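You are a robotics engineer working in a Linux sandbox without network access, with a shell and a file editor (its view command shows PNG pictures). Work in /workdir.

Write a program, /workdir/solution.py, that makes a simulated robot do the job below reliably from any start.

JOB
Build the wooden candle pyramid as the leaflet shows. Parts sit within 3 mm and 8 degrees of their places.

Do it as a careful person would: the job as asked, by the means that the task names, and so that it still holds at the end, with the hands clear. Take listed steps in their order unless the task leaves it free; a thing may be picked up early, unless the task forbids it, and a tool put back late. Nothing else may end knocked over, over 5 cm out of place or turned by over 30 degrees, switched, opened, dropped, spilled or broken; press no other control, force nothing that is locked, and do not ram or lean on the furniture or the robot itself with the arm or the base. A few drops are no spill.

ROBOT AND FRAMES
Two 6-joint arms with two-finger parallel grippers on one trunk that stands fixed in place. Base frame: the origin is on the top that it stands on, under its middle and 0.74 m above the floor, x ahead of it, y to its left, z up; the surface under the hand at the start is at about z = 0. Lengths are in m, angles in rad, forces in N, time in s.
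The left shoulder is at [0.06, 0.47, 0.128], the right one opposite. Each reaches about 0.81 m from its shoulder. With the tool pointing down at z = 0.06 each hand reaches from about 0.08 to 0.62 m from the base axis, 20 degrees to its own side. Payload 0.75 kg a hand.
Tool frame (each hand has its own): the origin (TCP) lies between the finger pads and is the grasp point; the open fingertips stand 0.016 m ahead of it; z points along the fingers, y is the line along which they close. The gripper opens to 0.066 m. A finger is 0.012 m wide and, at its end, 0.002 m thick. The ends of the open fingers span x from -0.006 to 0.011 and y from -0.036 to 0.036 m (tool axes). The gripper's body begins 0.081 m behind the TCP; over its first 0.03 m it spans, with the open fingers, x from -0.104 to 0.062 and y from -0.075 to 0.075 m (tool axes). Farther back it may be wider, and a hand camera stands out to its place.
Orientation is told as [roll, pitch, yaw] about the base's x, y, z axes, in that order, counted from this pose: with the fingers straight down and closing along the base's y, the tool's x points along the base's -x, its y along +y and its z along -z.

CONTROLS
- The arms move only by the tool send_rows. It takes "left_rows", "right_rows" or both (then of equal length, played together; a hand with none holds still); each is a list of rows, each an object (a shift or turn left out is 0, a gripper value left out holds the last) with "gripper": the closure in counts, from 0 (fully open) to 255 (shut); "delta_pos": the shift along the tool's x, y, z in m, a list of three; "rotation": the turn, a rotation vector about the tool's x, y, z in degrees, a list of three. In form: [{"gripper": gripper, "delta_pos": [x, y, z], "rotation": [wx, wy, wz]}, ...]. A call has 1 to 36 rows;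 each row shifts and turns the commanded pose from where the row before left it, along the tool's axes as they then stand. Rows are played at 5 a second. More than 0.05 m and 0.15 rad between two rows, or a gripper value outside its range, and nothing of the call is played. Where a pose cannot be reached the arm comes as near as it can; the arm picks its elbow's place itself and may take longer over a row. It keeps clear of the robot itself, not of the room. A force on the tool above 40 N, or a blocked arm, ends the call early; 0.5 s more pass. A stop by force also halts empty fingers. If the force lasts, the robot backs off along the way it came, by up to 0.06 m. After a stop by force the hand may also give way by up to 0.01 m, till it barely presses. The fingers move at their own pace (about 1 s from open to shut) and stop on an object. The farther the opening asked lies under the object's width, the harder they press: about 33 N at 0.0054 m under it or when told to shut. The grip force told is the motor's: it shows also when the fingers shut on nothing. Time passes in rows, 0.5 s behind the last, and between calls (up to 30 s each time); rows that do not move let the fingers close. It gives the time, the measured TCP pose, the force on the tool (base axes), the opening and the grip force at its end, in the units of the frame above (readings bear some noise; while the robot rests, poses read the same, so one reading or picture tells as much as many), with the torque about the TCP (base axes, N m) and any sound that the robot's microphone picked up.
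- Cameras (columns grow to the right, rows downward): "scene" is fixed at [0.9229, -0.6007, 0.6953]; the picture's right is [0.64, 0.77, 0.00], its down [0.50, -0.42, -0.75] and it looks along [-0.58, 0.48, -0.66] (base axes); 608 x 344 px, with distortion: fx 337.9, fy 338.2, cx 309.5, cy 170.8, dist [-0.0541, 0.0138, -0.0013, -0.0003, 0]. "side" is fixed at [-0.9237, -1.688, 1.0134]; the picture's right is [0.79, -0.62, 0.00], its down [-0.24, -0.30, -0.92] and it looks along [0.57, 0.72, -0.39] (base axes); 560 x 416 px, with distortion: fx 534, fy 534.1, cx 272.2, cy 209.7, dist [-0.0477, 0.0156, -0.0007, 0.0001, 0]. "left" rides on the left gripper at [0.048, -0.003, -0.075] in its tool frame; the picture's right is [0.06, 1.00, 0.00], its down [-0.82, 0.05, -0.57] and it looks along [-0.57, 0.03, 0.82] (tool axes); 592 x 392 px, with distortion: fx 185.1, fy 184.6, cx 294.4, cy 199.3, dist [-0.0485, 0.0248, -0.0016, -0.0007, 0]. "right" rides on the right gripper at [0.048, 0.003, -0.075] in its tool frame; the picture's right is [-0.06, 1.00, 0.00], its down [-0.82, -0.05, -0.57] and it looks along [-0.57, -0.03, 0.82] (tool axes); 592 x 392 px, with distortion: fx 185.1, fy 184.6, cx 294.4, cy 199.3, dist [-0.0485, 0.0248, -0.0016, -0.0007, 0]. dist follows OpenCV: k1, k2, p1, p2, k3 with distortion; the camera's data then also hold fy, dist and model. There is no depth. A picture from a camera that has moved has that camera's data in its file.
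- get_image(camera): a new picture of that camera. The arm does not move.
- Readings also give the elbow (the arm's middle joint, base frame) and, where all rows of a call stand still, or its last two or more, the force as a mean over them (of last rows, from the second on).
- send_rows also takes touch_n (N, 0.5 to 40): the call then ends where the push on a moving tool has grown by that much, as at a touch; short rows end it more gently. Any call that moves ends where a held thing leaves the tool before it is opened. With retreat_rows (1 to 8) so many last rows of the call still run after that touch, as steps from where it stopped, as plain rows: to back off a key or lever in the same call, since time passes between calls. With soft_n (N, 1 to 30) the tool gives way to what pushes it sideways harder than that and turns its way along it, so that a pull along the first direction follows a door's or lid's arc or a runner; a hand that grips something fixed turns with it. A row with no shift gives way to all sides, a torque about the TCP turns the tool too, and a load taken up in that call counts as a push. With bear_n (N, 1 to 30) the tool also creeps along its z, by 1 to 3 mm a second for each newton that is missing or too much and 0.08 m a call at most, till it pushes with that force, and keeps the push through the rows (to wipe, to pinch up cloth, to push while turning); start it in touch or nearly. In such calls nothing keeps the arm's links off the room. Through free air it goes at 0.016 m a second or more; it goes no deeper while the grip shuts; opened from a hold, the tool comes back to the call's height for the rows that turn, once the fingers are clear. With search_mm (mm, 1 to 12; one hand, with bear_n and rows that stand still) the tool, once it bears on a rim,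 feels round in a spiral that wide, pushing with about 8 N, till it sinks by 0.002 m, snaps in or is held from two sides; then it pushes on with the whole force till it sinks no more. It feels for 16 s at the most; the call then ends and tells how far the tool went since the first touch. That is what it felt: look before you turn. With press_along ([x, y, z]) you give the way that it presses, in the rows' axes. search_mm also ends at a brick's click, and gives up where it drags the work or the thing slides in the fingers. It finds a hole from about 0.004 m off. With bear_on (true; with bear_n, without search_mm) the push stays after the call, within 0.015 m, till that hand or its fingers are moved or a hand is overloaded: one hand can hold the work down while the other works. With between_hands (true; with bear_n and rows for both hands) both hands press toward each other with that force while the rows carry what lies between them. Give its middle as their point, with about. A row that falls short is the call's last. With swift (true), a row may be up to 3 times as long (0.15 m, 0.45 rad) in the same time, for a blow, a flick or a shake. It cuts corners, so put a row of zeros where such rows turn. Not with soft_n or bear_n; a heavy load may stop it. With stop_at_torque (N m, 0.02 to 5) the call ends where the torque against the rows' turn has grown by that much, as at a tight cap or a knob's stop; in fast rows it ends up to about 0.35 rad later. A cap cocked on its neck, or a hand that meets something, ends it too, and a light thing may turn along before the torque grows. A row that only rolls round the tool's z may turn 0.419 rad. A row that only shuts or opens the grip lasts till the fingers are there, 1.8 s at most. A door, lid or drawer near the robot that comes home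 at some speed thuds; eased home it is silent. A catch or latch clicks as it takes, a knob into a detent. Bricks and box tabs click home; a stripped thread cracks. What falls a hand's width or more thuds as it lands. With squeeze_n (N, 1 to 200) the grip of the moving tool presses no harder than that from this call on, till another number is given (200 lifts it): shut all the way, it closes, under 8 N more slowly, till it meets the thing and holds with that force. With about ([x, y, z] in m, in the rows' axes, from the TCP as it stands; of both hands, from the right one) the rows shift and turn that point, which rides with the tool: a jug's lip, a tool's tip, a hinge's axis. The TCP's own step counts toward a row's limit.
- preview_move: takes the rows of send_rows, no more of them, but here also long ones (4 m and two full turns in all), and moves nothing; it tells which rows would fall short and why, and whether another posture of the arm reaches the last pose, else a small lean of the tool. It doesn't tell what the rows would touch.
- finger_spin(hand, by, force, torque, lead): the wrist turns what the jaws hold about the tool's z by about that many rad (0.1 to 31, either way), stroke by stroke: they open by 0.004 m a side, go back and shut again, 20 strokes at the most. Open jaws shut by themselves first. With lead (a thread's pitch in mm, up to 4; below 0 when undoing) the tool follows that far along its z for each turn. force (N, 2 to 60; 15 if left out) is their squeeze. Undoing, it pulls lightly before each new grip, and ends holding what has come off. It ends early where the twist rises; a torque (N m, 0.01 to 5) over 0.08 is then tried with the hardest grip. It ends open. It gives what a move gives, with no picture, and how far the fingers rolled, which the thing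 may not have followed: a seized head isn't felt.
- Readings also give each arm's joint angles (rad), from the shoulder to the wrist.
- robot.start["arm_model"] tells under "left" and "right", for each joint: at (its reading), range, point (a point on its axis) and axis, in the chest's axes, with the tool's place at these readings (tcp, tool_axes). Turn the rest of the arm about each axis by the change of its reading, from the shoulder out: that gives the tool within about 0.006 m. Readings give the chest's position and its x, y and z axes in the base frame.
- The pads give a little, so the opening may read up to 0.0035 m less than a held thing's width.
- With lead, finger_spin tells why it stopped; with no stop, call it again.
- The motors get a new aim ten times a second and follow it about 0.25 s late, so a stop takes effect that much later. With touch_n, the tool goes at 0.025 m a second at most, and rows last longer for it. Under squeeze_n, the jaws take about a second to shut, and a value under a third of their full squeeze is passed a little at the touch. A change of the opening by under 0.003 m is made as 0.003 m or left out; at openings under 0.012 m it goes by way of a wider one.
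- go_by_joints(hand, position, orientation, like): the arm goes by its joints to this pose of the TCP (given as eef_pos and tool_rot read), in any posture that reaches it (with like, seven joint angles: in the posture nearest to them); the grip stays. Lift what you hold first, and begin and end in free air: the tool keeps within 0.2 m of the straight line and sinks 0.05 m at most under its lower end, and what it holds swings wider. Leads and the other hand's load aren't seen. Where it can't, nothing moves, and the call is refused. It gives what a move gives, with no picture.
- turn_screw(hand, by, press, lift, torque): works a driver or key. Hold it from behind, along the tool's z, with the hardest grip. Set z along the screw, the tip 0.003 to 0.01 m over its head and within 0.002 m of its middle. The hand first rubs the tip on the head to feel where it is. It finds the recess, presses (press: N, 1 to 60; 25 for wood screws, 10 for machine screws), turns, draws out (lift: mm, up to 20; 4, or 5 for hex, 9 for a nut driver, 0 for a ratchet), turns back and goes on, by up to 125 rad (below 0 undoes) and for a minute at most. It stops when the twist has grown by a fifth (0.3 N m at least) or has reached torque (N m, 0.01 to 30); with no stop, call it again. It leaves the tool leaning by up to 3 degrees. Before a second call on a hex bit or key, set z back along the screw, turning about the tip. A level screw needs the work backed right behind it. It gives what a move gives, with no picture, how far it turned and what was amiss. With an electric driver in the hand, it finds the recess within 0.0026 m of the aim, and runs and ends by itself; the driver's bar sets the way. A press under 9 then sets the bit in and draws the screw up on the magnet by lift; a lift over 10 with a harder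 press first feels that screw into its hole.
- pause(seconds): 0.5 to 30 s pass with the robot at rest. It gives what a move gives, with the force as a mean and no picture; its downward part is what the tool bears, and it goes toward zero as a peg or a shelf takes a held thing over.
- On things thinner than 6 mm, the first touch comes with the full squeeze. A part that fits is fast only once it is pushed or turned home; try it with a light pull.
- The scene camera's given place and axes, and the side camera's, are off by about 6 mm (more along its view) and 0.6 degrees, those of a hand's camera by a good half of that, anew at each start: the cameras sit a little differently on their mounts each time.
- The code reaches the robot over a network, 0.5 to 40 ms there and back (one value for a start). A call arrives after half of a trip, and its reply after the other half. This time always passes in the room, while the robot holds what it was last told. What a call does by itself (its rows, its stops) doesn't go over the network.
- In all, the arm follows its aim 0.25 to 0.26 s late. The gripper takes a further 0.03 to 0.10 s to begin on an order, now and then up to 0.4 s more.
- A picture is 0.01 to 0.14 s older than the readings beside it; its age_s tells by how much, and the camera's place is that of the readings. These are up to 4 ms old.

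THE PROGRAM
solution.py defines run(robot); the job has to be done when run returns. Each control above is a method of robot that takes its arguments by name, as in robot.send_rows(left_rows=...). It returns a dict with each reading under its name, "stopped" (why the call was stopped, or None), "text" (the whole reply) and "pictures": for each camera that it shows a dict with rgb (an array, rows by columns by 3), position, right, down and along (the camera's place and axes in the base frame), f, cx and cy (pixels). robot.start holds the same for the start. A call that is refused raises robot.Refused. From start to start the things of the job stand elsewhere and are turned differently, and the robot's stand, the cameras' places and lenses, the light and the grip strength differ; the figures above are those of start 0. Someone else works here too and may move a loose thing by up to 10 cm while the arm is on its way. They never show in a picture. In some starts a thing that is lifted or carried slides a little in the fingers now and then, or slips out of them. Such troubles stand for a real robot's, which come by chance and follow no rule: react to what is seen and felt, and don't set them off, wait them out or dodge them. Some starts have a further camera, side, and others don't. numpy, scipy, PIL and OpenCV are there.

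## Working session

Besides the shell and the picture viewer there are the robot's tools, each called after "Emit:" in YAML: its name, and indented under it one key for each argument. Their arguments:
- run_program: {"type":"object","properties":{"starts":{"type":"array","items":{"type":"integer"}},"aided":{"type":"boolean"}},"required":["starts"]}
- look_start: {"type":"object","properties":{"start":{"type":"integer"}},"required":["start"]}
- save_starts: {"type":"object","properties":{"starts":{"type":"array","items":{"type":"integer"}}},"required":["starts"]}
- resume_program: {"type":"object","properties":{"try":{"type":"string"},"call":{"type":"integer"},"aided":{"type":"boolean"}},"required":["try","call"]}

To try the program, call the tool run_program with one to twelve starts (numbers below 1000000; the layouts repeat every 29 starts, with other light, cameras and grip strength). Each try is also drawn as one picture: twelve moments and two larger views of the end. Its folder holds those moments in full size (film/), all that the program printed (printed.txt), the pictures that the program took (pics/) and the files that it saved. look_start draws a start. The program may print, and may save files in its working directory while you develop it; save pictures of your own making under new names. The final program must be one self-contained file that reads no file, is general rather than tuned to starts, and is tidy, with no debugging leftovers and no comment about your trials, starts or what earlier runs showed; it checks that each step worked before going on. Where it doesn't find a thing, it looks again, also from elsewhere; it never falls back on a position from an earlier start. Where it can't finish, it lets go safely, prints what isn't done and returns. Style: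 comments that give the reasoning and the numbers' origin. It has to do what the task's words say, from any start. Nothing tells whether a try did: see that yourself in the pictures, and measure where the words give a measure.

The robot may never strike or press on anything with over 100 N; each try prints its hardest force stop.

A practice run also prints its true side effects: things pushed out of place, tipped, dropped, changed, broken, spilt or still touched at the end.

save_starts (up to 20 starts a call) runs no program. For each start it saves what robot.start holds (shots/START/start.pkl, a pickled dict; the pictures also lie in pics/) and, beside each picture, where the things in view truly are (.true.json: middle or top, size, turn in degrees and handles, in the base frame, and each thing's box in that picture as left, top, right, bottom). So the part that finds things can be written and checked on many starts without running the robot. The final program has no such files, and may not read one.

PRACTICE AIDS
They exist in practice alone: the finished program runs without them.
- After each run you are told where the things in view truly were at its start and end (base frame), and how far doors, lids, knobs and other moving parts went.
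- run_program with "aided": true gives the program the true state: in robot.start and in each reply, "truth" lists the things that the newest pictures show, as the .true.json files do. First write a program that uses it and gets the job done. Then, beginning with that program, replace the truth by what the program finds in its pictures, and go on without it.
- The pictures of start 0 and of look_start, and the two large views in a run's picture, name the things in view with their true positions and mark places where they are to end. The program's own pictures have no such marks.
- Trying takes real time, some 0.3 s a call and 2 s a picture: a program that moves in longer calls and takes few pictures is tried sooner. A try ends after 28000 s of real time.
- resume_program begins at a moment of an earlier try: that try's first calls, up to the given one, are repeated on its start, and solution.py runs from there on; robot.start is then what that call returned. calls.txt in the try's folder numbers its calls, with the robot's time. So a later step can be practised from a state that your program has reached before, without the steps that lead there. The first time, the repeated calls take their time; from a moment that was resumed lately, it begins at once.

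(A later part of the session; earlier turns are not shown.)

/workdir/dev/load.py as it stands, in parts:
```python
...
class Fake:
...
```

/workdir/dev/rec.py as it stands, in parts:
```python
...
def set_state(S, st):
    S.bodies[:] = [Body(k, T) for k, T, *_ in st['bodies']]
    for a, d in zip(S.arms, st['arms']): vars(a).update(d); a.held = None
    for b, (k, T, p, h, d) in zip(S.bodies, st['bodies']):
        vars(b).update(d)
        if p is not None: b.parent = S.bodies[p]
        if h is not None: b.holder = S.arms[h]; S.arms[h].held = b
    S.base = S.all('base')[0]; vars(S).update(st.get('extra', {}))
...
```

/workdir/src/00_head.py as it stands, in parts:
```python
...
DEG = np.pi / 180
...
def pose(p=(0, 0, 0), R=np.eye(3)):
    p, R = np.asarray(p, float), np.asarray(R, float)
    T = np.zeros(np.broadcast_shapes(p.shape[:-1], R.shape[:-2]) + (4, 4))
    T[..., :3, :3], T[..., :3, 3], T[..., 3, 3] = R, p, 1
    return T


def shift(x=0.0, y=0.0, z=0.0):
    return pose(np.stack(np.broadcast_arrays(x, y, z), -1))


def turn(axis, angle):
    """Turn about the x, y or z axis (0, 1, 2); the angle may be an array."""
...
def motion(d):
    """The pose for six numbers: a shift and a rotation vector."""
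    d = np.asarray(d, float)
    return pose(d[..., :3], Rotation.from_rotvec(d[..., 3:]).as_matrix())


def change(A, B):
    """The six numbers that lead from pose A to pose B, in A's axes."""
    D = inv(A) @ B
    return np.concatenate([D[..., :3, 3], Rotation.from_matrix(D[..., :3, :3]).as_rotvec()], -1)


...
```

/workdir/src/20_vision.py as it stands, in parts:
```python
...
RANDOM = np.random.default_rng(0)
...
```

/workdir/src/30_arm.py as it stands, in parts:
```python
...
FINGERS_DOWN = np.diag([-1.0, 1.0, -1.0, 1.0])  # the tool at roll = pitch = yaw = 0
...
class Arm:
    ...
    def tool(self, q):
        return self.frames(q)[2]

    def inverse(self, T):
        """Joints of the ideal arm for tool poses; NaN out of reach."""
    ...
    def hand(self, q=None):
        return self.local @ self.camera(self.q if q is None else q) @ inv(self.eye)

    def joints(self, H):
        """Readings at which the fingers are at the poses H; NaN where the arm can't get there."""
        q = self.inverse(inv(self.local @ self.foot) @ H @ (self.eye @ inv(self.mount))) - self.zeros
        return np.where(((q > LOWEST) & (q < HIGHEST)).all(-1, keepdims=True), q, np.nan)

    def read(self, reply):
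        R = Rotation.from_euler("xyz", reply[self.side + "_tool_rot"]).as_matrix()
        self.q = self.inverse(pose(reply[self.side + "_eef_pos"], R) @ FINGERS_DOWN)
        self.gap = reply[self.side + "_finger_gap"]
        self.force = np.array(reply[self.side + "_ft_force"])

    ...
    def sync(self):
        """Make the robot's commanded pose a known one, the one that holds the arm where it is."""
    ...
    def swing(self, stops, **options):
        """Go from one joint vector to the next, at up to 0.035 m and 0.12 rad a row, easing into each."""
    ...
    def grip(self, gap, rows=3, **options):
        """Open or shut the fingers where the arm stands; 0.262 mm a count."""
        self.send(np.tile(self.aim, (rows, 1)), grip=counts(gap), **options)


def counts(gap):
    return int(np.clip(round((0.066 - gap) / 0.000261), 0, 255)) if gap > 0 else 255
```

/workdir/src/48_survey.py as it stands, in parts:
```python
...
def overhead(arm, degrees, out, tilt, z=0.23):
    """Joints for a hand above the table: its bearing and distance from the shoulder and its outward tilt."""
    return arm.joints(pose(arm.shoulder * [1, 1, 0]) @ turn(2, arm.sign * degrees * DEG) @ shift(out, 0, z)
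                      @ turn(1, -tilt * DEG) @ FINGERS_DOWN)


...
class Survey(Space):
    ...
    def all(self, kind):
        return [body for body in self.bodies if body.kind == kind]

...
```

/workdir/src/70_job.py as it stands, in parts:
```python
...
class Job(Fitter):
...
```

```bash
cd /workdir && cat src/55_take.py src/60_put.py src/70_job.py; cat dev/x8.py dev/rec.py dev/logs.py cfg show
```

```text
# ---------------------------------------------------------------------------- taking a part

def play(body, scale=1.0):
    """How far a body may be from where it is thought to be: in the fingers, in its seat, or on the table."""
    if body.holder:
        return spread(inv(body.own) @ PAD, (1.2, 0.25, 1.2), (0.7, 2, 0.7)) * scale
    yaw = min(4, np.degrees(3 * MM / body.shape.radius)) if body.kind in PERIOD else 0.01
    if body.parent:
        tilt = 0.4 if body.kind in ("turntable", "yoke") else 1
        return spread(np.eye(4), 0.4, (tilt, tilt, yaw)) * scale
    if body.kind == "vane" or lean(body.own) > 0.1:
        return upright_spread(body.own, 2, 2, body.shape.middle) * scale
    return upright_spread(body.own, (2, 2, 1.5), (0.5, 0.5, yaw)) * scale


class Hands(Planner):
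    def track(self, views, body):
        """Find a body, and what it stands in, afresh in views of one arm. That arm's own errors end up in
        their poses, where they do no harm to a grasp close by."""
        for view in views:
            view.spread = spread(shift(z=0.12), 0.25, 0.08)
        root = body.chain[-1]
        before = root.own
        search(views, root, play(root, 2.0 if len(views) == 1 else 1.0))
        share, count = fit(views, {link: play(link) for link in body.chain})[body]
        note("track", body, len(views), share, count, change(before, root.own) * 1e3)
        if share < 0.3 or count < 8:
            root.own = before
            raise Lost(body)

    def take(self, arm, body, G, width):
        """Close the fingers on a body with the grasp G, after two looks from different sides."""
        def target(back=0.0):
            return body.place @ inv(G) @ shift(z=-back)

        arm.local, wide = np.eye(4), width + OPEN
        centre, ready = (target() @ PAD)[:3, 3], arm.joints(target(45 * MM))
        if arm.gap < 0.05:
            arm.grip(0.066)
        # Whatever has been moved may stand anywhere within 0.1 m, so the first look is from above all of it.
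        top = apply(body.place, body.shape.corners)[:, 2].max()
        self.unseen = [] if body.chain[-1] is self.base or arm.other.gap < 0.02 else [(Shape([solid((130, 0), (130, top / MM))]), pose(centre * [1, 1, 0]))]
        try:
            seen = self.go_and_see(arm, [body], centre, 50 * MM, (0.11, 0.24), View(arm, ready, self.bodies), ready)
        finally:
            self.unseen = []
        views = [self.look(arm)] if seen else []
        if views:
            self.track(views, body)
        ready = arm.joints(target(45 * MM))
        if np.isnan(ready).any() or not self.travel(arm, ready, wide):
            raise Trouble(f"no way to the {body.kind}")
        arm.sync()
        arm.glide(target(26 * MM))
        views.append(self.look(arm))
        self.track(views, body)
        arm.settle(target(12 * MM), 1.5 * MM)
        arm.settle(target(), step=4 * MM)
        note("at grasp", change(arm.hand(), target()) * 1e3)
        arm.grip(0)
        note("shut", arm.gap * 1e3, width * 1e3)
        if not width - PAD_GIVE < arm.gap < width + 2.5 * MM:
            self.release(arm, wide)
            raise Trouble(f"the fingers missed the {body.kind}")
        # The pads centre the part and square it to themselves; along them it stays as it was met.
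        body.attach(holder=arm)
        slip = change(PAD, body.own @ inv(G) @ PAD) * [1, 0, 1, 0, 1, 0]
        body.own, body.seated, arm.width = PAD @ motion(slip) @ inv(PAD) @ G, False, width

    def release(self, arm, gap):
        """Open the fingers and draw them back along themselves."""
        arm.grip(gap)
        arm.glide(arm.hand() @ shift(z=-45 * MM), 6 * MM)

    def check_grip(self, arm):
        """Look at the part in the fingers, which may have let it slide."""
        body, view = arm.held, self.look(arm)
        before = body.own
        score = search([view], body, play(body, 1.5))[0][0]
        share, count = fit([view], {body: (before, play(body, 1.5))})[body]
        note("grip", body, score, share, count, change(before @ inv(before) @ PAD, body.own @ inv(before) @ PAD) * 1e3)
        if share < 0.3:
            body.own = before

    def pick(self, body, seat):
        for arm, G, width in self.choose(body, seat):
            note("pick", body, arm.side, lean(G @ FINGERS_DOWN) / DEG, (inv(G) @ PAD)[:3, 3] * 1e3)
            self.rest(arm.other)
            self.take(arm, body, G, width)
            arm.glide(shift(z=18 * MM) @ arm.hand(), 4 * MM)
            arm.glide(shift(z=22 * MM) @ arm.hand())
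            return self.check_grip(arm)
        raise Trouble(f"the {body.kind} can't be taken where it is")

    def hand_over(self, body, seat):
        giver, taker = body.holder, body.holder.other
        self.rest(taker)
        for q, G, width in self.meetings(giver, body, body.own, giver.width, self.onward(taker, body, seat)):
            if self.travel(giver, q):
                break
        else:
            raise Trouble(f"the {body.kind} can't change hands")
        note("meet", giver.hand()[:3, 3], lean(G @ FINGERS_DOWN) / DEG)
        body.attach()
        try:
            self.take(taker, body, G, width)
        finally:
            if not body.holder:
                body.attach(holder=giver)
        self.release(giver, giver.width + LET_GO)
        self.rest(giver)
        self.check_grip(taker)


# ---------------------------------------------------------------------------- putting a part in

class Insertion:
    """Brings a held part down into its seat, with the other arm's camera as a second eye."""

    def __init__(self, space, body, seat, goal):
        self.space, self.body, self.seat, self.goal = space, body, seat, goal
        self.arm, self.eyes = body.holder, [body.holder]

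    def above(self, height):
        """The hand's pose with the part this high over its place."""
        return self.seat.parent.place @ self.goal @ shift(z=height) @ inv(self.body.own)

    def offset(self):
        return change(self.seat.parent.place @ self.goal, self.body.place)

    def height(self):
        return self.offset()[2]

    def call_helper(self):
        helper = self.arm.other
        if helper.gap < 0.05:
            helper.grip(0.066)
        mouth = (self.seat.parent.place @ self.goal @ shift(z=self.seat.mouths[-1]))[:3, 3]
        reach = 100 * MM if self.body.kind in ("yoke", "turntable") else 35 * MM
        own = View(self.arm, self.arm.q, self.space.bodies)
        if any(self.space.go_and_see(helper, [self.body, self.seat.parent], mouth, reach, far, own) for far in ((0.11, 0.2), (0.2, 0.32))):
            self.eyes.append(helper)

    def sight(self):
        """Measure the part against its seat. Returns the share of the part's edges that were found."""
        body, parent = self.body, self.seat.parent
        views = [self.space.look(arm) for arm in self.eyes]
        views[-1].mate = views[0]
        for view in views:
            view.C = view.arm.local @ view.expected
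        before = body.own, parent.place
        found = fit(views, {link: play(link) for link in parent.chain + [body]})
        for view in views:
            view.arm.local = view.C @ inv(view.expected)
        note("sight", " ".join("%s %.2f/%d" % (b.kind[:3], s, n) for b, (s, n) in found.items()), "grip", change(before[0], body.own) * 1e3, "parent", change(before[1], parent.place) * 1e3, "\n          offset", self.offset() * 1e3)
        return found[body][0]

    def wiggle(self, height, radius):
        """Two circles at this height, widening to the radius."""
        k = np.arange(1, 18)
        r = radius * np.minimum(k / 10, 1) * (k < 17)
        path = self.arm.joints(shift(r * np.cos(k * np.pi / 4), r * np.sin(k * np.pi / 4)) @ self.above(height))
        if np.isfinite(path).all():
            self.arm.follow(path)

    def lower(self, mouth, end, radius):
        """Feel the part past a mouth and down to a height. The arm is its own spring, of about 3.5 N a mm: an aim
        2.5 mm under the touch presses lightly, and circling then finds a hole that was just missed."""
        stuck = 0
        while self.height() > end + 0.8 * MM and stuck < 2:
            height = self.height()
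            aim = min(height, mouth) - 2.5 * MM if height > mouth - MM else max(height - 5 * MM, end - 1.5 * MM)
            self.arm.glide(self.above(aim), 1.7 * MM, 12 * MM)
            note("down", aim * 1e3, self.offset() * 1e3, self.arm.force)
            if self.height() > max(aim + 1.8 * MM, end + 0.8 * MM):
                self.wiggle(self.height() - 2.2 * MM, radius + stuck * 0.9 * MM)
                note("wiggled", self.offset() * 1e3, self.arm.force)
            stuck = stuck + 1 if self.height() > min(height, mouth) - MM else 0

    def enter(self, mouth, end):
        """Try afresh from above the mouth until the part is down. The arm scatters by about 0.7 mm with each
        move, which is more than most holes allow, so a try may fail by chance."""
        for attempt in range(6):
            self.arm.settle(self.above(mouth + 3 * MM), 0.7 * MM, 3 * MM)
            self.sight()
            for _ in range(2):
                self.lower(mouth, end, (1.4 + 0.2 * attempt) * MM)
                self.sight()
                if self.height() < end + 1.5 * MM:
                    return
                if self.height() > mouth - 2 * MM:
                    break
            self.arm.glide(self.above(mouth + 7 * MM), 3 * MM)
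            self.arm.sync()
        raise Trouble(f"the {self.body.kind} won't go in")

    def withdraw(self):
        if self.body.holder:
            self.arm.glide(shift(z=max(self.seat.depth + 20 * MM - self.height(), 0)) @ self.arm.hand(), 4 * MM)

    def run(self):
        arm, body, mouths = self.arm, self.body, self.seat.mouths
        arm.sync()
        arm.glide(self.above(mouths[0] + 9 * MM), 5 * MM)
        self.call_helper()
        self.sight()
        for mouth, end in zip(mouths, [*(mouths[1:] + 5 * MM), 0]):
            self.enter(mouth, end)
        arm.glide(arm.hand())  # takes the spring out of the arm, or it would jump as it lets go
        body.attach(parent=self.seat.parent)
        self.space.release(arm, arm.width + LET_GO)
        self.sight()
        note("SEATED", body, change(self.goal, body.own) * 1e3)
        body.seated = True


class Fitter(Hands):
    def insert(self, body, seat):
        arm = body.holder
        arm.local = np.eye(4)
        self.rest(arm.other)
        cost = self.seat_costs(arm, body, seat, body.own[None], arm.width)[0]
        for k in np.argsort(cost)[:min(5, np.isfinite(cost).sum())]:
            insertion = Insertion(self, body, seat, seat.poses[k])
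            if self.travel(arm, arm.joints(insertion.above(seat.depth + 20 * MM))):
                note("insert", body, arm.side, cost[k], arm.q)
                try:
                    return insertion.run()
                except Trouble:
                    insertion.withdraw()
                    raise
        raise Trouble(f"no way to the {body.kind}'s place")

    def mount(self, body, seat):
        if not body.holder:
            self.pick(body, seat)
        arm = body.holder
        if np.isinf(self.seat_costs(arm, body, seat, body.own[None], arm.width)).all() or arm.width < 3 * MM:
            self.hand_over(body, seat)
        self.insert(body, seat)


# ---------------------------------------------------------------------------- the job

class Job(Fitter):
    def seats(self, kind):
        """The free seats for parts of a kind."""
        base, (turntable,), (hub,) = self.base, self.all("turntable"), self.all("hub")
        if kind == "turntable":
            return [Seat(base, shift(z=18.1 * MM) @ BEARINGS, 7.5)]
        if kind in FIGURES:
            return [Seat(turntable, shift(*RINGS[FIGURES.index(kind)] * MM, 16.2 * MM) @ BEARINGS, 5.8)]
        if kind == "yoke":
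            return [Seat(base, shift(z=124.2 * MM) @ turn(2, np.arange(3) * 120 * DEG), 43.9, 16)]
        if kind == "hub":
            return [Seat(turntable, shift(z=134 * MM) @ BEARINGS, 16)]
        if kind == "star":
            return [Seat(hub, shift(z=38.1 * MM) @ BEARINGS[::4], 10)]

        def free(T):
            return all(np.linalg.norm(T[:3, 3] - body.own[:3, 3]) > 8 * MM for body in self.all(kind) if body.seated)

        if kind == "vane":
            return [Seat(hub, list(filter(free, BEARINGS[::4] @ shift(21 * MM, 0, 38 * MM))), 18)]
        centres, depth = (SOCKETS, 12.8) if kind == "pillar" else (CUPS, 11)
        return [Seat(base, T @ BEARINGS, depth) for T in filter(free, shift(*centres.T * MM, (31 - depth if kind == "pillar" else 19) * MM))]

    def step(self, kind):
        loose = [body for body in self.all(kind) if not body.seated]
        arm = min(self.arms, key=lambda arm: np.linalg.norm(arm.shoulder - loose[0].place[:3, 3]))
        body = min(loose, key=lambda body: (not body.holder, np.linalg.norm(arm.shoulder - body.place[:3, 3])))
        seat = max(self.seats(kind), key=lambda seat: np.linalg.norm(arm.shoulder - (seat.parent.place @ seat.poses[0])[:3, 3]))
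        self.mount(body, seat)

    def attend(self, kind):
        """Put in one part of a kind, whatever comes between."""
        lost = None
        for _ in range(1):
            try:
                if lost:
                    self.seek(lost)
                    lost = None
                return self.step(kind)
            except Trouble as trouble:
                print(f"{kind}: {trouble}")
                note("TROUBLE", trouble)
                lost = trouble.body if isinstance(trouble, Lost) else lost
        raise Trouble(f"the {kind} is not in its place")


FIGURES = ["bell", "tree", "snowman"]  # counter-clockwise from above, as the leaflet has them
ORDER = ["turntable"] + FIGURES + ["pillar"] * 3 + ["candle"] * 3 + ["yoke", "hub"] + ["vane"] * 6 + ["star"]

def run(robot):
    robot, S, cfg = begin(robot)
    try:
        done = sum(b.seated for b in S.bodies)
        for kind in ORDER[done:done + cfg['steps']]:
            S.attend(kind); checkpoint(S, kind)
    except Exception:
        traceback.print_exc()
    finish(robot)


# ---- dev overlay: recorder, notes, state
import pickle, time, traceback, sys
np.set_printoptions(precision=2, suppress=True, linewidth=220)
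NOTES = []; REC = [None]
def fmt(x):
    if isinstance(x, (float, np.floating)): return '%.3g' % x
    if isinstance(x, np.ndarray): return '[' + ' '.join(('%.3f' if np.abs(x).max() < 0.75 and x.size == 3 else '%.1f') % v for v in x.ravel().astype(float)) + ']'
    if isinstance(x, Body): return x.kind
    return str(x)
def note(*a):
    with open('notes.txt', 'a') as f: f.write('%3d %4.0f ' % (REC[0].n if REC[0] else 0, time.process_time()) + ' '.join(map(fmt, a)) + '\n')
class Rec:
    def __init__(s, robot, n=0):
        s.r = robot; s.start = robot.start; s.Refused = robot.Refused; s.log = []; s.n = n; s.truth = robot.start.get('truth'); s.t0 = time.time(); REC[0] = s; s.S = None; s.tp = s.tm = 0
    def __getattr__(s, name):
        def call(**kw):
            s.n += 1; t = time.time()
            rep = getattr(s.r, name)(**kw)
            if name == 'get_image': s.tp += time.time() - t
            else: s.tm += time.time() - t; s.last = rep
            if rep.get('truth'): s.truth = rep['truth']
            if rep.get('stopped'): note('STOPPED', rep['stopped'])
            elif name != 'get_image' and ('out of reach' in rep['text'] or 'would meet' in rep['text']): note('SHORT', rep['text'][:400])
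            if 'thud' in rep.get('text', '') or 'click' in rep.get('text', ''): note('SOUND', rep['text'][-200:])
            s.log.append(dict(n=s.n, name=name, kw=kw, rep={k: ({c: {a: b for a, b in p.items() if a != 'rgb'} for c, p in v.items()} if k == 'pictures' else v) for k, v in rep.items()}))
            return rep
        return call
    def save(s, **extra):
        pickle.dump(dict(start=s.start, log=s.log, **extra), open('log.pkl', 'wb'))
def get_state(S):
    B = S.bodies
    return dict(n=REC[0].n if REC[0] else 0, start={k: v for k, v in S.robot.start.items()},
        bodies=[(b.kind, b.own, B.index(b.parent) if b.parent else None, S.arms.index(b.holder) if b.holder else None, {k: v for k, v in vars(b).items() if k not in ('kind', 'own', 'parent', 'holder', 'shape')}) for b in B],
        arms=[{k: v for k, v in vars(a).items() if k not in ('robot', 'held', 'other')} for a in S.arms],
        extra={k: v for k, v in vars(S).items() if k not in ('robot', 'arms', 'bodies', 'base', 'unseen')})
def set_state(S, st):
    S.bodies[:] = [Body(k, T) for k, T, *_ in st['bodies']]
    for a, d in zip(S.arms, st['arms']): vars(a).update(d); a.held = None
    for b, (k, T, p, h, d) in zip(S.bodies, st['bodies']):
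        vars(b).update(d)
        if p is not None: b.parent = S.bodies[p]
        if h is not None: b.holder = S.arms[h]; S.arms[h].held = b
    S.base = S.all('base')[0]; vars(S).update(st.get('extra', {}))
def checkpoint(S, name):
    st = get_state(S); pickle.dump(st, open('state_%d.pkl' % st['n'], 'wb')); note('CHECKPOINT', name)
exec(open('/workdir/dev/load.py').read())
sys.path.insert(0,'/workdir')
def Zp(x,y,z,deg): return shift(x,y,z)@turn(2,deg*DEG)
def truth_bodies(T):
    B=[]; pil=[t for t in T if 'pillar' in t['name']]; can=[t for t in T if 'candle' in t['name']]
    for t in T:
        n=t['name'].split()[-1]; x,y,z=t['centre']; a=t['yaw']
        if n=='base': B.append(Body(n,Zp(x,y,0,a+90)))
        elif n=='turntable': B.append(Body(n,Zp(x,y,0,a-90)))
        elif n=='yoke': B.append(Body(n,Zp(x,y,0,a+90)@shift(-0.0157)))
        elif n=='hub': B.append(Body(n,Zp(x,y,0,a)))
        elif n in('pillar','candle'): B.append(Body(n,Zp(x,y,0.008,0)))
        elif n!='vane': B.append(Body(n,Zp(x,y,0,0)))
    if len(pil+can)==6:
        c=np.mean([t['centre'] for t in pil+can],0); B.append(Body('rack',Zp(c[0],c[1],0,pil[0]['yaw']+90)))
    return B
def load_run(run):
    L=pickle.load(open(f'/workdir/runs/{run}/log.pkl','rb')); S=Space(Fake(L['start'])); V=[]
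    for arm in S.arms: find_fingers(View(arm,arm.q,[],L['start']['pictures'][arm.side]))
    files=iter(sorted((f for f in glob.glob(f'/workdir/runs/{run}/pics/*.png') if '/000_' not in f),key=lambda f:int(f.split('/')[-1].split('_')[0])))
    for e in L['log']:
        if e['name']=='get_image':
            (c,p),=e['rep']['pictures'].items(); p=dict(p,rgb=cv2.imread(next(files))[:,:,::-1])
            arm=S.arms[c=='right']; v=View(arm,arm.q,S.bodies,p); v.tag=L.get('tags',{}).get(e['n']); v.n=e['n']; V.append(v)
        else:
            for arm in S.arms: arm.read(e['rep'])
    return S,V,L
def get_truth(s):
    import lay,os; d=os.getcwd(); os.chdir('/workdir'); T=lay.truth(s); os.chdir(d); return T
def calibrated(s,run='011'):
    S,V,L=load_run(f'{run}_start{s}'); err,eyes,Tb,T0=pickle.load(open(f'/workdir/dev/cal{s}.pkl','rb'))
    for a,e,y in zip(S.arms,err,eyes): a.eye=y; a.calibrate(e)
    B=truth_bodies(get_truth(s)); D=Tb@inv(T0)
    for b in B: b.own=D@b.own
    for v in V: v.C=v.expected=v.arm.camera(v.q)
    return S,V,B,D
#!/bin/bash
# cfg try call steps [overlay]
cd /workdir; echo "{\"try\": \"$1\", \"call\": $2, \"steps\": $3}" > dev/cfg.json; ./mk dev/dbg.py dev/rec.py dev/hooks.py ${4:-dev/x8.py}; python3 -c "import solution"
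#!/bin/bash
# show RUN [regex]
cut -c1-4,10- /workdir/runs/$1/notes.txt | grep -E "${2:-.}" | cut -c1-${3:-170}
```

```bash
cd /workdir && python3 - <<'E'
import pickle
L=pickle.load(open('runs/020_start7/log.pkl','rb'))
for e in L['log']:
    print(e['n'], e['name'], len(e['kw'].get('right_rows',e['kw'].get('left_rows',[]))))
    if e['n']>=515: print(e['rep']['text'])
E
cat dev/dbg.py dev/hooks.py | head -80; cat dev/simrobot.py
```

```text
511 send_rows 17
512 send_rows 3
513 send_rows 34
514 get_image 0
515 send_rows 27
clock: 924.9
left_eef_pos: [0.2234, 0.3549, 0.3283]
left_tool_rot: [0.015, -0.498, -1.536]
left_ft_force: [-0.4, -1.1, -0.3]
left_moment: [-0.01, -0.01, 0.06]
left_finger_gap: 0.066
left_gripper_force: 0.0
left_joint angles: [0.127, -0.62, 0.0, 1.861, 0.497, 1.768, -1.272]
left_elbow: [-0.065, 0.486, 0.407]
right_eef_pos: [0.1548, -0.3678, 0.0889]
right_tool_rot: [0.298, -0.407, 3.138]
right_ft_force: [3.2, 3.2, 0.2]
right_moment: [-0.06, 0.05, 0.07]
right_finger_gap: 0.03
right_gripper_force: 0.1
right_joint angles: [0.756, -0.241, 0.0, 2.41, 0.047, 1.468, -2.461]
right_elbow: [0.0499, -0.4789, 0.434]
right hand out of reach, approached as far as the arm can: row 14 (row 14: the arm would meet the robot's body; short by 0.003 m and 0.105 rad)
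right joints allow a turn about the tool's z of: [5.411, -0.524]
chest position: [0.0001, 0.0001, 0.1278]
chest axes: [[1.0, 0.0, 0.0], [0.0, 1.0, 0.0], [0.0, 0.0, 1.0]]
516 go_by_joints 0
clock: 925.6
left_eef_pos: [0.2234, 0.3549, 0.3284]
left_tool_rot: [0.015, -0.498, -1.536]
left_ft_force: [0.5, -1.2, -0.2]
left_moment: [-0.01, -0.02, -0.02]
left_finger_gap: 0.066
left_gripper_force: 0.1
left_joint angles: [0.127, -0.62, 0.0, 1.861, 0.497, 1.768, -1.272]
left_elbow: [-0.065, 0.486, 0.407]
right_eef_pos: [0.1548, -0.3677, 0.0888]
right_tool_rot: [0.297, -0.405, 3.138]
right_ft_force: [-0.1, 0.7, -1.2]
right_moment: [-0.09, 0.09, 0.01]
right_finger_gap: 0.03
right_gripper_force: 0.1
right_joint angles: [0.756, -0.241, 0.0, 2.41, 0.047, 1.466, -2.461]
right_elbow: [0.0499, -0.4789, 0.434]
chest position: [0.0001, 0.0001, 0.1278]
chest axes: [[1.0, 0.0, 0.0], [0.0, 1.0, 0.0], [0.0, 0.0, 1.0]]
517 go_by_joints 0
clock: 926.4
left_eef_pos: [0.2235, 0.3551, 0.3284]
left_tool_rot: [0.015, -0.498, -1.536]
left_ft_force: [0.8, -0.9, 0.0]
left_moment: [-0.01, 0.0, 0.01]
left_finger_gap: 0.066
left_gripper_force: 0.1
left_joint angles: [0.126, -0.62, 0.0, 1.861, 0.497, 1.768, -1.274]
left_elbow: [-0.065, 0.486, 0.407]
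right_eef_pos: [0.1549, -0.3676, 0.0888]
right_tool_rot: [0.297, -0.405, 3.138]
right_ft_force: [0.6, 0.3, -0.8]
right_moment: [-0.07, 0.08, 0.06]
right_finger_gap: 0.03
right_gripper_force: 0.0
right_joint angles: [0.756, -0.241, 0.0, 2.41, 0.047, 1.466, -2.461]
right_elbow: [0.0499, -0.4789, 0.434]
chest position: [0.0001, 0.0001, 0.1278]
chest axes: [[1.0, 0.0, 0.0], [0.0, 1.0, 0.0], [0.0, 0.0, 1.0]]
def draw(view,bodies=None,z=2,crop=(146,40,446,260),text=''):
    im=cv2.resize(np.clip(view.image,0,255).astype(np.uint8)[:,:,::-1],None,fx=z,fy=z,interpolation=cv2.INTER_CUBIC)
    bodies=list(view.bodies if bodies is None else bodies)
    if bodies:
        for e in view.edges(bodies):
            for u in e[1]: cv2.circle(im,tuple(np.round(((u+.5)*z-.5)*4).astype(int)),3 if z<3 else 4,(255,0,0),-1,cv2.LINE_AA,2)
    if crop is not None: im=im[int(crop[1]*z):int(crop[3]*z),int(crop[0]*z):int(crop[2]*z)]
    im=im[::-1,::-1].copy(); cv2.putText(im,str(text),(4,16),0,0.5,(0,0,0),3); cv2.putText(im,str(text),(4,16),0,0.5,(255,255,255),1); return im
def tile(ims,nc=3,name='/workdir/v/a.png'):
    ims=list(ims); h=max(i.shape[0] for i in ims); w=max(i.shape[1] for i in ims)
    ims=[np.pad(i,((0,h-i.shape[0]),(0,w-i.shape[1]),(0,0))) for i in ims]
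    while len(ims)%nc: ims.append(ims[0]*0)
    cv2.imwrite(name,np.vstack([np.hstack(ims[i:i+nc]) for i in range(0,len(ims),nc)]))


# ---- dev overlay: pictures of every fit, resume
import json
_fit = fit
def fit(views, free, *a, **k):
    r = _fit(views, free, *a, **k)
    if DRAW[0] and not any(b.kind == 'tips' for b in free):
        b = list(free)[-1] if any(x.holder for x in free) or sys._getframe(1).f_code.co_name == 'sight' else list(free)[0]; ims = []
        for v in views[:3]:
            P = apply(v.seen(b), b.shape.skin); uv = v.project(P); uv = uv[v.covers(P, uv)]
            if not len(uv): uv = np.array([v.c])
            h = np.clip(np.ptp(uv, axis=0).max() / 2 + 25, 55, 190); u = np.clip((uv.min(0) + uv.max(0)) / 2, h, v.size - h)
            ims.append(cv2.resize(draw(v, list(free), 220 / h, (u[0] - h, u[1] - h, u[0] + h, u[1] + h), '%d %s %s %.2f' % (REC[0].n, sys._getframe(1).f_code.co_name, v.arm.side[0], r[b][0])), (440, 440)))
        os.makedirs('fits', exist_ok=True); DRAW[1] += 1; cv2.imwrite('fits/%03d_%d.jpg' % (REC[0].n, DRAW[1]), np.hstack(ims))
    return r
DRAW = [False, 0]
def begin(robot):
    cfg = json.load(open('/workdir/dev/cfg.json'))
    if robot.start['clock'] > 1:
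        st = pickle.load(open('/workdir/runs/%s/state_%d.pkl' % (cfg['try'], cfg['call']), 'rb')); now = robot.start
        robot = Rec(robot, st['n']); robot.start = st['start']; S = Job(robot); set_state(S, st); checkpoint(S, 'resumed')
    else:
        robot = Rec(robot); S = Job(robot); S.survey(); checkpoint(S, 'survey')
    DRAW[0] = True
    return robot, S, cfg
def finish(robot):
    print('real', round(time.time() - robot.t0), 'pics', round(robot.tp), 'moves', round(robot.tm), 'cpu', round(time.process_time()), 'calls', robot.n)
    robot.save()
# kinematic stand-in for dry runs: no pictures
class Sim:
    class Refused(Exception): pass
    def __init__(s,n):
        s.start=dict(shot(n).start); sys.path.insert(0,'/workdir'); import lay,os; os.chdir('/workdir'); s.start['truth']=lay.truth(n); os.chdir('/tmp')
        s.T={sd:pose(s.start[sd+'_eef_pos'],Rotation.from_euler('xyz',s.start[sd+'_tool_rot']).as_matrix())@FINGERS_DOWN for sd in('left','right')}; s.gap=dict(left=.066,right=.066); s.rows=0
    def rep(s):
        r=dict(stopped=None,text='',clock=s.rows*.2)
        for sd,T in s.T.items():
            r.update({sd+'_eef_pos':T[:3,3].tolist(),sd+'_tool_rot':Rotation.from_matrix((T@FINGERS_DOWN)[:3,:3]).as_euler('xyz').tolist(),sd+'_finger_gap':s.gap[sd],sd+'_ft_force':[0,0,0]})
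        return r
    def go_by_joints(s,hand,position,orientation):
        s.T[hand]=pose(position,Rotation.from_euler('xyz',orientation).as_matrix())@FINGERS_DOWN; return s.rep()
    def send_rows(s,**kw):
        for sd in s.T:
            for r in kw.get(sd+'_rows',[]):
                assert np.linalg.norm(r['delta_pos'])<0.05 and np.linalg.norm(r['rotation'])*DEG<0.15,r
                s.T[sd]=s.T[sd]@motion(np.r_[r['delta_pos'],np.array(r['rotation'])*DEG]); s.rows+=1
                if 'gripper' in r: s.gap[sd]=max(0,.066-r['gripper']*.000261)
        return s.rep()
    def get_image(s,camera): return dict(pictures={camera:s.start['pictures'][camera]},stopped=None,text='')
```

```bash
cd /workdir && cat dev/load.py; cat > /tmp/k1.py <<'E'
exec(open('/workdir/dev/logs.py').read())
L=pickle.load(open('/workdir/runs/020_start7/log.pkl','rb'))
st=pickle.load(open('/workdir/runs/019_start7/state_510.pkl','rb')); S=Job(Fake(st['start'])); set_state(S,st)
a=S.arms[1]; T=a.tool(a.aim)
for e in L['log']:
    for i,r in enumerate(e['kw'].get('right_rows',[])):
        T=T@motion(np.r_[r['delta_pos'],np.array(r['rotation'])*DEG])
        if e['n']==515: print(i+1,a.inverse(T).round(3),T[:3,3].round(3))
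E
python3 /tmp/k1.py
```

```text
import glob,pickle,time,sys
for _f in sorted(glob.glob('/workdir/src/*.py')): exec(compile(open(_f).read(),_f,'exec'))
exec(open('/workdir/dev/dbg.py').read())
np.set_printoptions(precision=2,suppress=True,linewidth=200)
class Fake:
    def __init__(s,start): s.start=start
def shot(s): return Fake(pickle.load(open(f'/workdir/shots/{s}/start.pkl','rb')))
exec(open("/workdir/dev/rec.py").read())
1 [ 1.65 -0.15  2.34 -0.43  1.64 -2.57] [ 0.13 -0.32  0.12]
2 [ 1.57 -0.16  2.34 -0.39  1.63 -2.56] [ 0.14 -0.33  0.12]
3 [ 1.5  -0.17  2.35 -0.35  1.61 -2.55] [ 0.14 -0.34  0.11]
4 [ 1.42 -0.18  2.36 -0.31  1.6  -2.54] [ 0.14 -0.34  0.11]
5 [ 1.35 -0.19  2.36 -0.27  1.59 -2.53] [ 0.14 -0.35  0.11]
6 [ 1.27 -0.2   2.37 -0.23  1.57 -2.52] [ 0.14 -0.35  0.1 ]
7 [ 1.2  -0.21  2.37 -0.19  1.56 -2.51] [ 0.14 -0.36  0.1 ]
8 [ 1.12 -0.22  2.38 -0.15  1.54 -2.51] [ 0.15 -0.36  0.1 ]
9 [ 1.05 -0.23  2.39 -0.11  1.53 -2.5 ] [ 0.15 -0.36  0.1 ]
10 [ 0.97 -0.24  2.39 -0.07  1.52 -2.49] [ 0.15 -0.36  0.1 ]
11 [ 0.9  -0.25  2.4  -0.03  1.5  -2.48] [ 0.15 -0.37  0.1 ]
12 [ 0.82 -0.26  2.4   0.01  1.49 -2.47] [ 0.15 -0.37  0.09]
13 [ 0.74 -0.27  2.41  0.05  1.48 -2.46] [ 0.15 -0.37  0.09]
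14 [ 0.67 -0.28  2.42  0.09  1.46 -2.45] [ 0.16 -0.37  0.09]
15 [ 0.59 -0.29  2.42  0.13  1.45 -2.44] [ 0.16 -0.37  0.09]
16 [ 0.52 -0.29  2.43  0.17  1.44 -2.43] [ 0.17 -0.37  0.09]
17 [ 0.44 -0.3   2.44  0.21  1.42 -2.42] [ 0.17 -0.37  0.09]
18 [ 0.37 -0.31  2.44  0.25  1.41 -2.42] [ 0.18 -0.37  0.09]
19 [ 0.29 -0.32  2.45  0.29  1.39 -2.41] [ 0.18 -0.37  0.1 ]
20 [ 0.22 -0.33  2.45  0.33  1.38 -2.4 ] [ 0.19 -0.38  0.1 ]
21 [ 0.14 -0.34  2.46  0.37  1.37 -2.39] [ 0.2  -0.38  0.1 ]
22 [ 0.07 -0.35  2.47  0.41  1.35 -2.38] [ 0.21 -0.38  0.1 ]
23 [ 0.02 -0.36  2.47  0.43  1.34 -2.38] [ 0.21 -0.39  0.1 ]
24 [-0.   -0.36  2.47  0.45  1.34 -2.37] [ 0.22 -0.39  0.1 ]
25 [-0.01 -0.36  2.47  0.45  1.34 -2.37] [ 0.22 -0.39  0.1 ]
26 [-0.01 -0.36  2.47  0.45  1.34 -2.37] [ 0.22 -0.39  0.1 ]
27 [-0.01 -0.35  2.47  0.45  1.34 -2.37] [ 0.22 -0.39  0.1 ]
```

```bash
cd /workdir && cat > dev/x9.py <<'E'

def run(robot):
    S = Job(robot); out = []
    L, R = S.arms
    def preview(arm, Q, tag):
        T = arm.tool(np.vstack([arm.aim, Q]))
        rows = [{"delta_pos": d[:3].tolist(), "rotation": (d[3:] / DEG).tolist()} for d in change(T[:-1], T[1:])]
        try: text = robot.preview_move(**{arm.side + "_rows": rows})['text']
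        except robot.Refused as e: text = 'REFUSED ' + str(e)
        out.append(dict(tag=tag, side=arm.side, Q=Q, text=text, q=[L.q, R.q], gap=[L.gap, R.gap]))
    for a in S.arms: a.sync()
    # hand against hand
    L.swing([L.joints(pose((0.33, 0.0, 0.25)) @ turn(2, -1.0) @ turn(1, -0.7) @ FINGERS_DOWN)], grip=counts(0.003))
    R.swing([R.joints(pose((0.3, -0.25, 0.27)) @ FINGERS_DOWN)], grip=counts(0.02))
    n = 0
    while n < 70:
        H = L.hand() @ shift(*RANDOM.normal(0, 0.012, 2), RANDOM.uniform(-0.01, 0.03))
        H = pose(H[:3, 3]) @ turn(2, RANDOM.normal(1.0, 0.7)) @ turn(1, -RANDOM.uniform(0, 1.4)) @ FINGERS_DOWN @ turn(2, RANDOM.uniform(-2.5, 2.5))
        Q = R.joints(H @ shift(z=-np.r_[np.linspace(0.12, 0.07, 6), np.linspace(0.065, -0.03, 24)]))
        if np.isfinite(Q).all() and np.abs(np.diff(Q, axis=0)).max() < 0.3:
            preview(R, np.vstack([np.linspace(R.q, Q[0], 7)[1:-1], Q]), 'hand'); n += 1
    R.grip(0.066); L.swing([overhead(L, -20, 0.24, 0, 0.26)]); R.swing([overhead(R, 0, 0.33, 0, 0.26)])
    n = 0
    while n < 130:
        b = RANDOM.uniform(-0.5, 1.6)
        H = pose(R.shoulder * [1, 1, 0]) @ turn(2, b) @ shift(np.linspace(0.3, 0.06, 30), 0, RANDOM.uniform(0.02, 0.3)) @ turn(2, RANDOM.uniform(-3.14, 3.14)) @ turn(1, RANDOM.uniform(0, 0.9)) @ FINGERS_DOWN @ turn(2, RANDOM.uniform(-3, 3))
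        Q = R.joints(H); Q = Q[:np.isfinite(Q).all(1).argmin() or 30]
        if len(Q) > 12 and np.isfinite(Q).all() and np.abs(np.diff(Q, axis=0)).max() < 0.3:
            preview(R, np.vstack([np.linspace(R.q, Q[0], 7)[1:-1], Q]), 'foot'); n += 1
    pickle.dump(out, open('prev.pkl', 'wb'))
E
./cfg x 0 0 dev/x9.py
```

```text
(no output)
```

Emit:
run_program:
  starts: [0]
  aided: true

```text
start 0: the program ran to its end; ended at 20 s after 207 calls; force stops 0; side effects: none; picture: runs/021_start0/film.png
truly, at the start (base frame, m): pyramid base middle [0.336, 0.025, 0.016], turned -92.0 degrees; wooden pillar middle [0.383, 0.437, 0.069], turned -55.0 degrees; red candle middle [0.333, 0.403, 0.043], turned -55.0 degrees; wooden pillar middle [0.417, 0.387, 0.069], turned -55.0 degrees; red candle middle [0.367, 0.353, 0.043], turned -55.0 degrees; wooden pillar middle [0.451, 0.338, 0.069], turned -55.0 degrees; red candle middle [0.401, 0.304, 0.043], turned -55.0 degrees; pyramid turntable middle [0.055, 0.179, 0.075], turned -84.0 degrees; little fir tree middle [0.468, 0.21, 0.026], turned 101.0 degrees; little snowman middle [0.169, 0.22, 0.026], turned -24.0 degrees; little bell middle [0.088, 0.264, 0.024], turned 156.0 degrees; three-armed yoke middle [0.3, -0.179, 0.007], turned -89.0 degrees; vane hub middle [0.228, -0.411, 0.024], turned -108.0 degrees; wooden vane middle [0.45, -0.125, 0.026], turned 0.0 degrees; wooden vane middle [0.56, -0.209, 0.011], turned -40.0 degrees; wooden vane middle [0.591, -0.29, 0.011], turned -24.0 degrees
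truly, at the end (base frame, m): pyramid base middle [0.336, 0.025, 0.016], turned -92.0 degrees; wooden pillar middle [0.383, 0.437, 0.069], turned -55.0 degrees; red candle middle [0.333, 0.403, 0.043], turned -55.0 degrees; wooden pillar middle [0.417, 0.387, 0.069], turned -55.0 degrees; red candle middle [0.367, 0.353, 0.043], turned -55.0 degrees; wooden pillar middle [0.451, 0.338, 0.069], turned -55.0 degrees; red candle middle [0.401, 0.304, 0.043], turned -55.0 degrees; pyramid turntable middle [0.055, 0.179, 0.075], turned -84.0 degrees; little fir tree middle [0.468, 0.21, 0.026], turned 101.0 degrees; little snowman middle [0.169, 0.22, 0.026], turned -24.0 degrees; little bell middle [0.088, 0.264, 0.024], turned 156.0 degrees; three-armed yoke middle [0.3, -0.179, 0.007], turned -89.0 degrees; vane hub middle [0.228, -0.411, 0.024], turned -108.0 degrees; wooden vane middle [0.45, -0.125, 0.026], turned 0.0 degrees; wooden vane middle [0.56, -0.209, 0.011], turned -40.0 degrees; wooden vane middle [0.591, -0.29, 0.011], turned -24.0 degrees
```

```bash
cd /workdir && cat > /tmp/k2.py <<'E'
exec(open('/workdir/dev/logs.py').read())
import re
O=pickle.load(open('/workdir/runs/021_start0/prev.pkl','rb'))
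for o in O[:4]+O[70:74]: print(o['tag'],o['text'][:600].replace('\n',' | '))
from collections import Counter
print(Counter((o['tag'],re.sub(r'[-\d.]+','#',o['text'])[:150]) for o in O).most_common(12))
E
python3 /tmp/k2.py
```

```text
hand every row is in reach
hand every row is in reach
hand every row is in reach
hand every row is in reach
foot every row is in reach
foot every row is in reach
foot every row is in reach
foot right hand would fall short: row 32, 33, 34, 35 (row 32: the arm would meet the robot's body; short by 0.009 m and 0.0 rad; no clear posture reaches the last pose from here; it does with the tool turned by [-0.209, 0.419, -0.227] rad about the base axes)
[(('hand', 'every row is in reach'), 60), (('foot', 'every row is in reach'), 60), (('foot', "right hand would fall short: row #, #, #, #, #, #, #, #, #, # (row #: the arm would meet the robot's body; short by # m and # rad; no clear posture re"), 11), (('foot', "right hand would fall short: row # (row #: the arm would meet the robot's body; short by # m and # rad; no clear posture reaches the last pose from he"), 8), (('foot', "right hand would fall short: row #, #, #, # (row #: the arm would meet the robot's body; short by # m and # rad; no clear posture reaches the last pos"), 5), (('foot', "right hand would fall short: row #, #, # (row #: the arm would meet the robot's body; short by # m and # rad; no clear posture reaches the last pose f"), 5), (('foot', "right hand would fall short: row #, #, #, #, #, #, #, #, #, #, # (row #: the arm would meet the robot's body; short by # m and # rad; no clear posture"), 5), (('foot', "right hand would fall short: row #, #, #, #, # (row #: the arm would meet the robot's body; short by # m and # rad; no clear posture reaches the last "), 5), (('foot', "right hand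 would fall short: row #, #, #, #, #, #, #, #, # (row #: the arm would meet the robot's body; short by # m and # rad; no clear posture reach"), 4), (('foot', "right hand would fall short: row #, #, #, #, #, #, #, #, #, #, #, # (row #: the arm would meet the robot's body; short by # m and # rad; no clear post"), 4), (('foot', "right hand would fall short: row #, #, #, #, #, # (row #: the arm would meet the robot's body; short by # m and # rad; no clear posture reaches the la"), 4), (('foot', "right hand would fall short: row #, # (row #: the arm would meet the robot's body; short by # m and # rad; no clear posture reaches the last pose from"), 4)]
```

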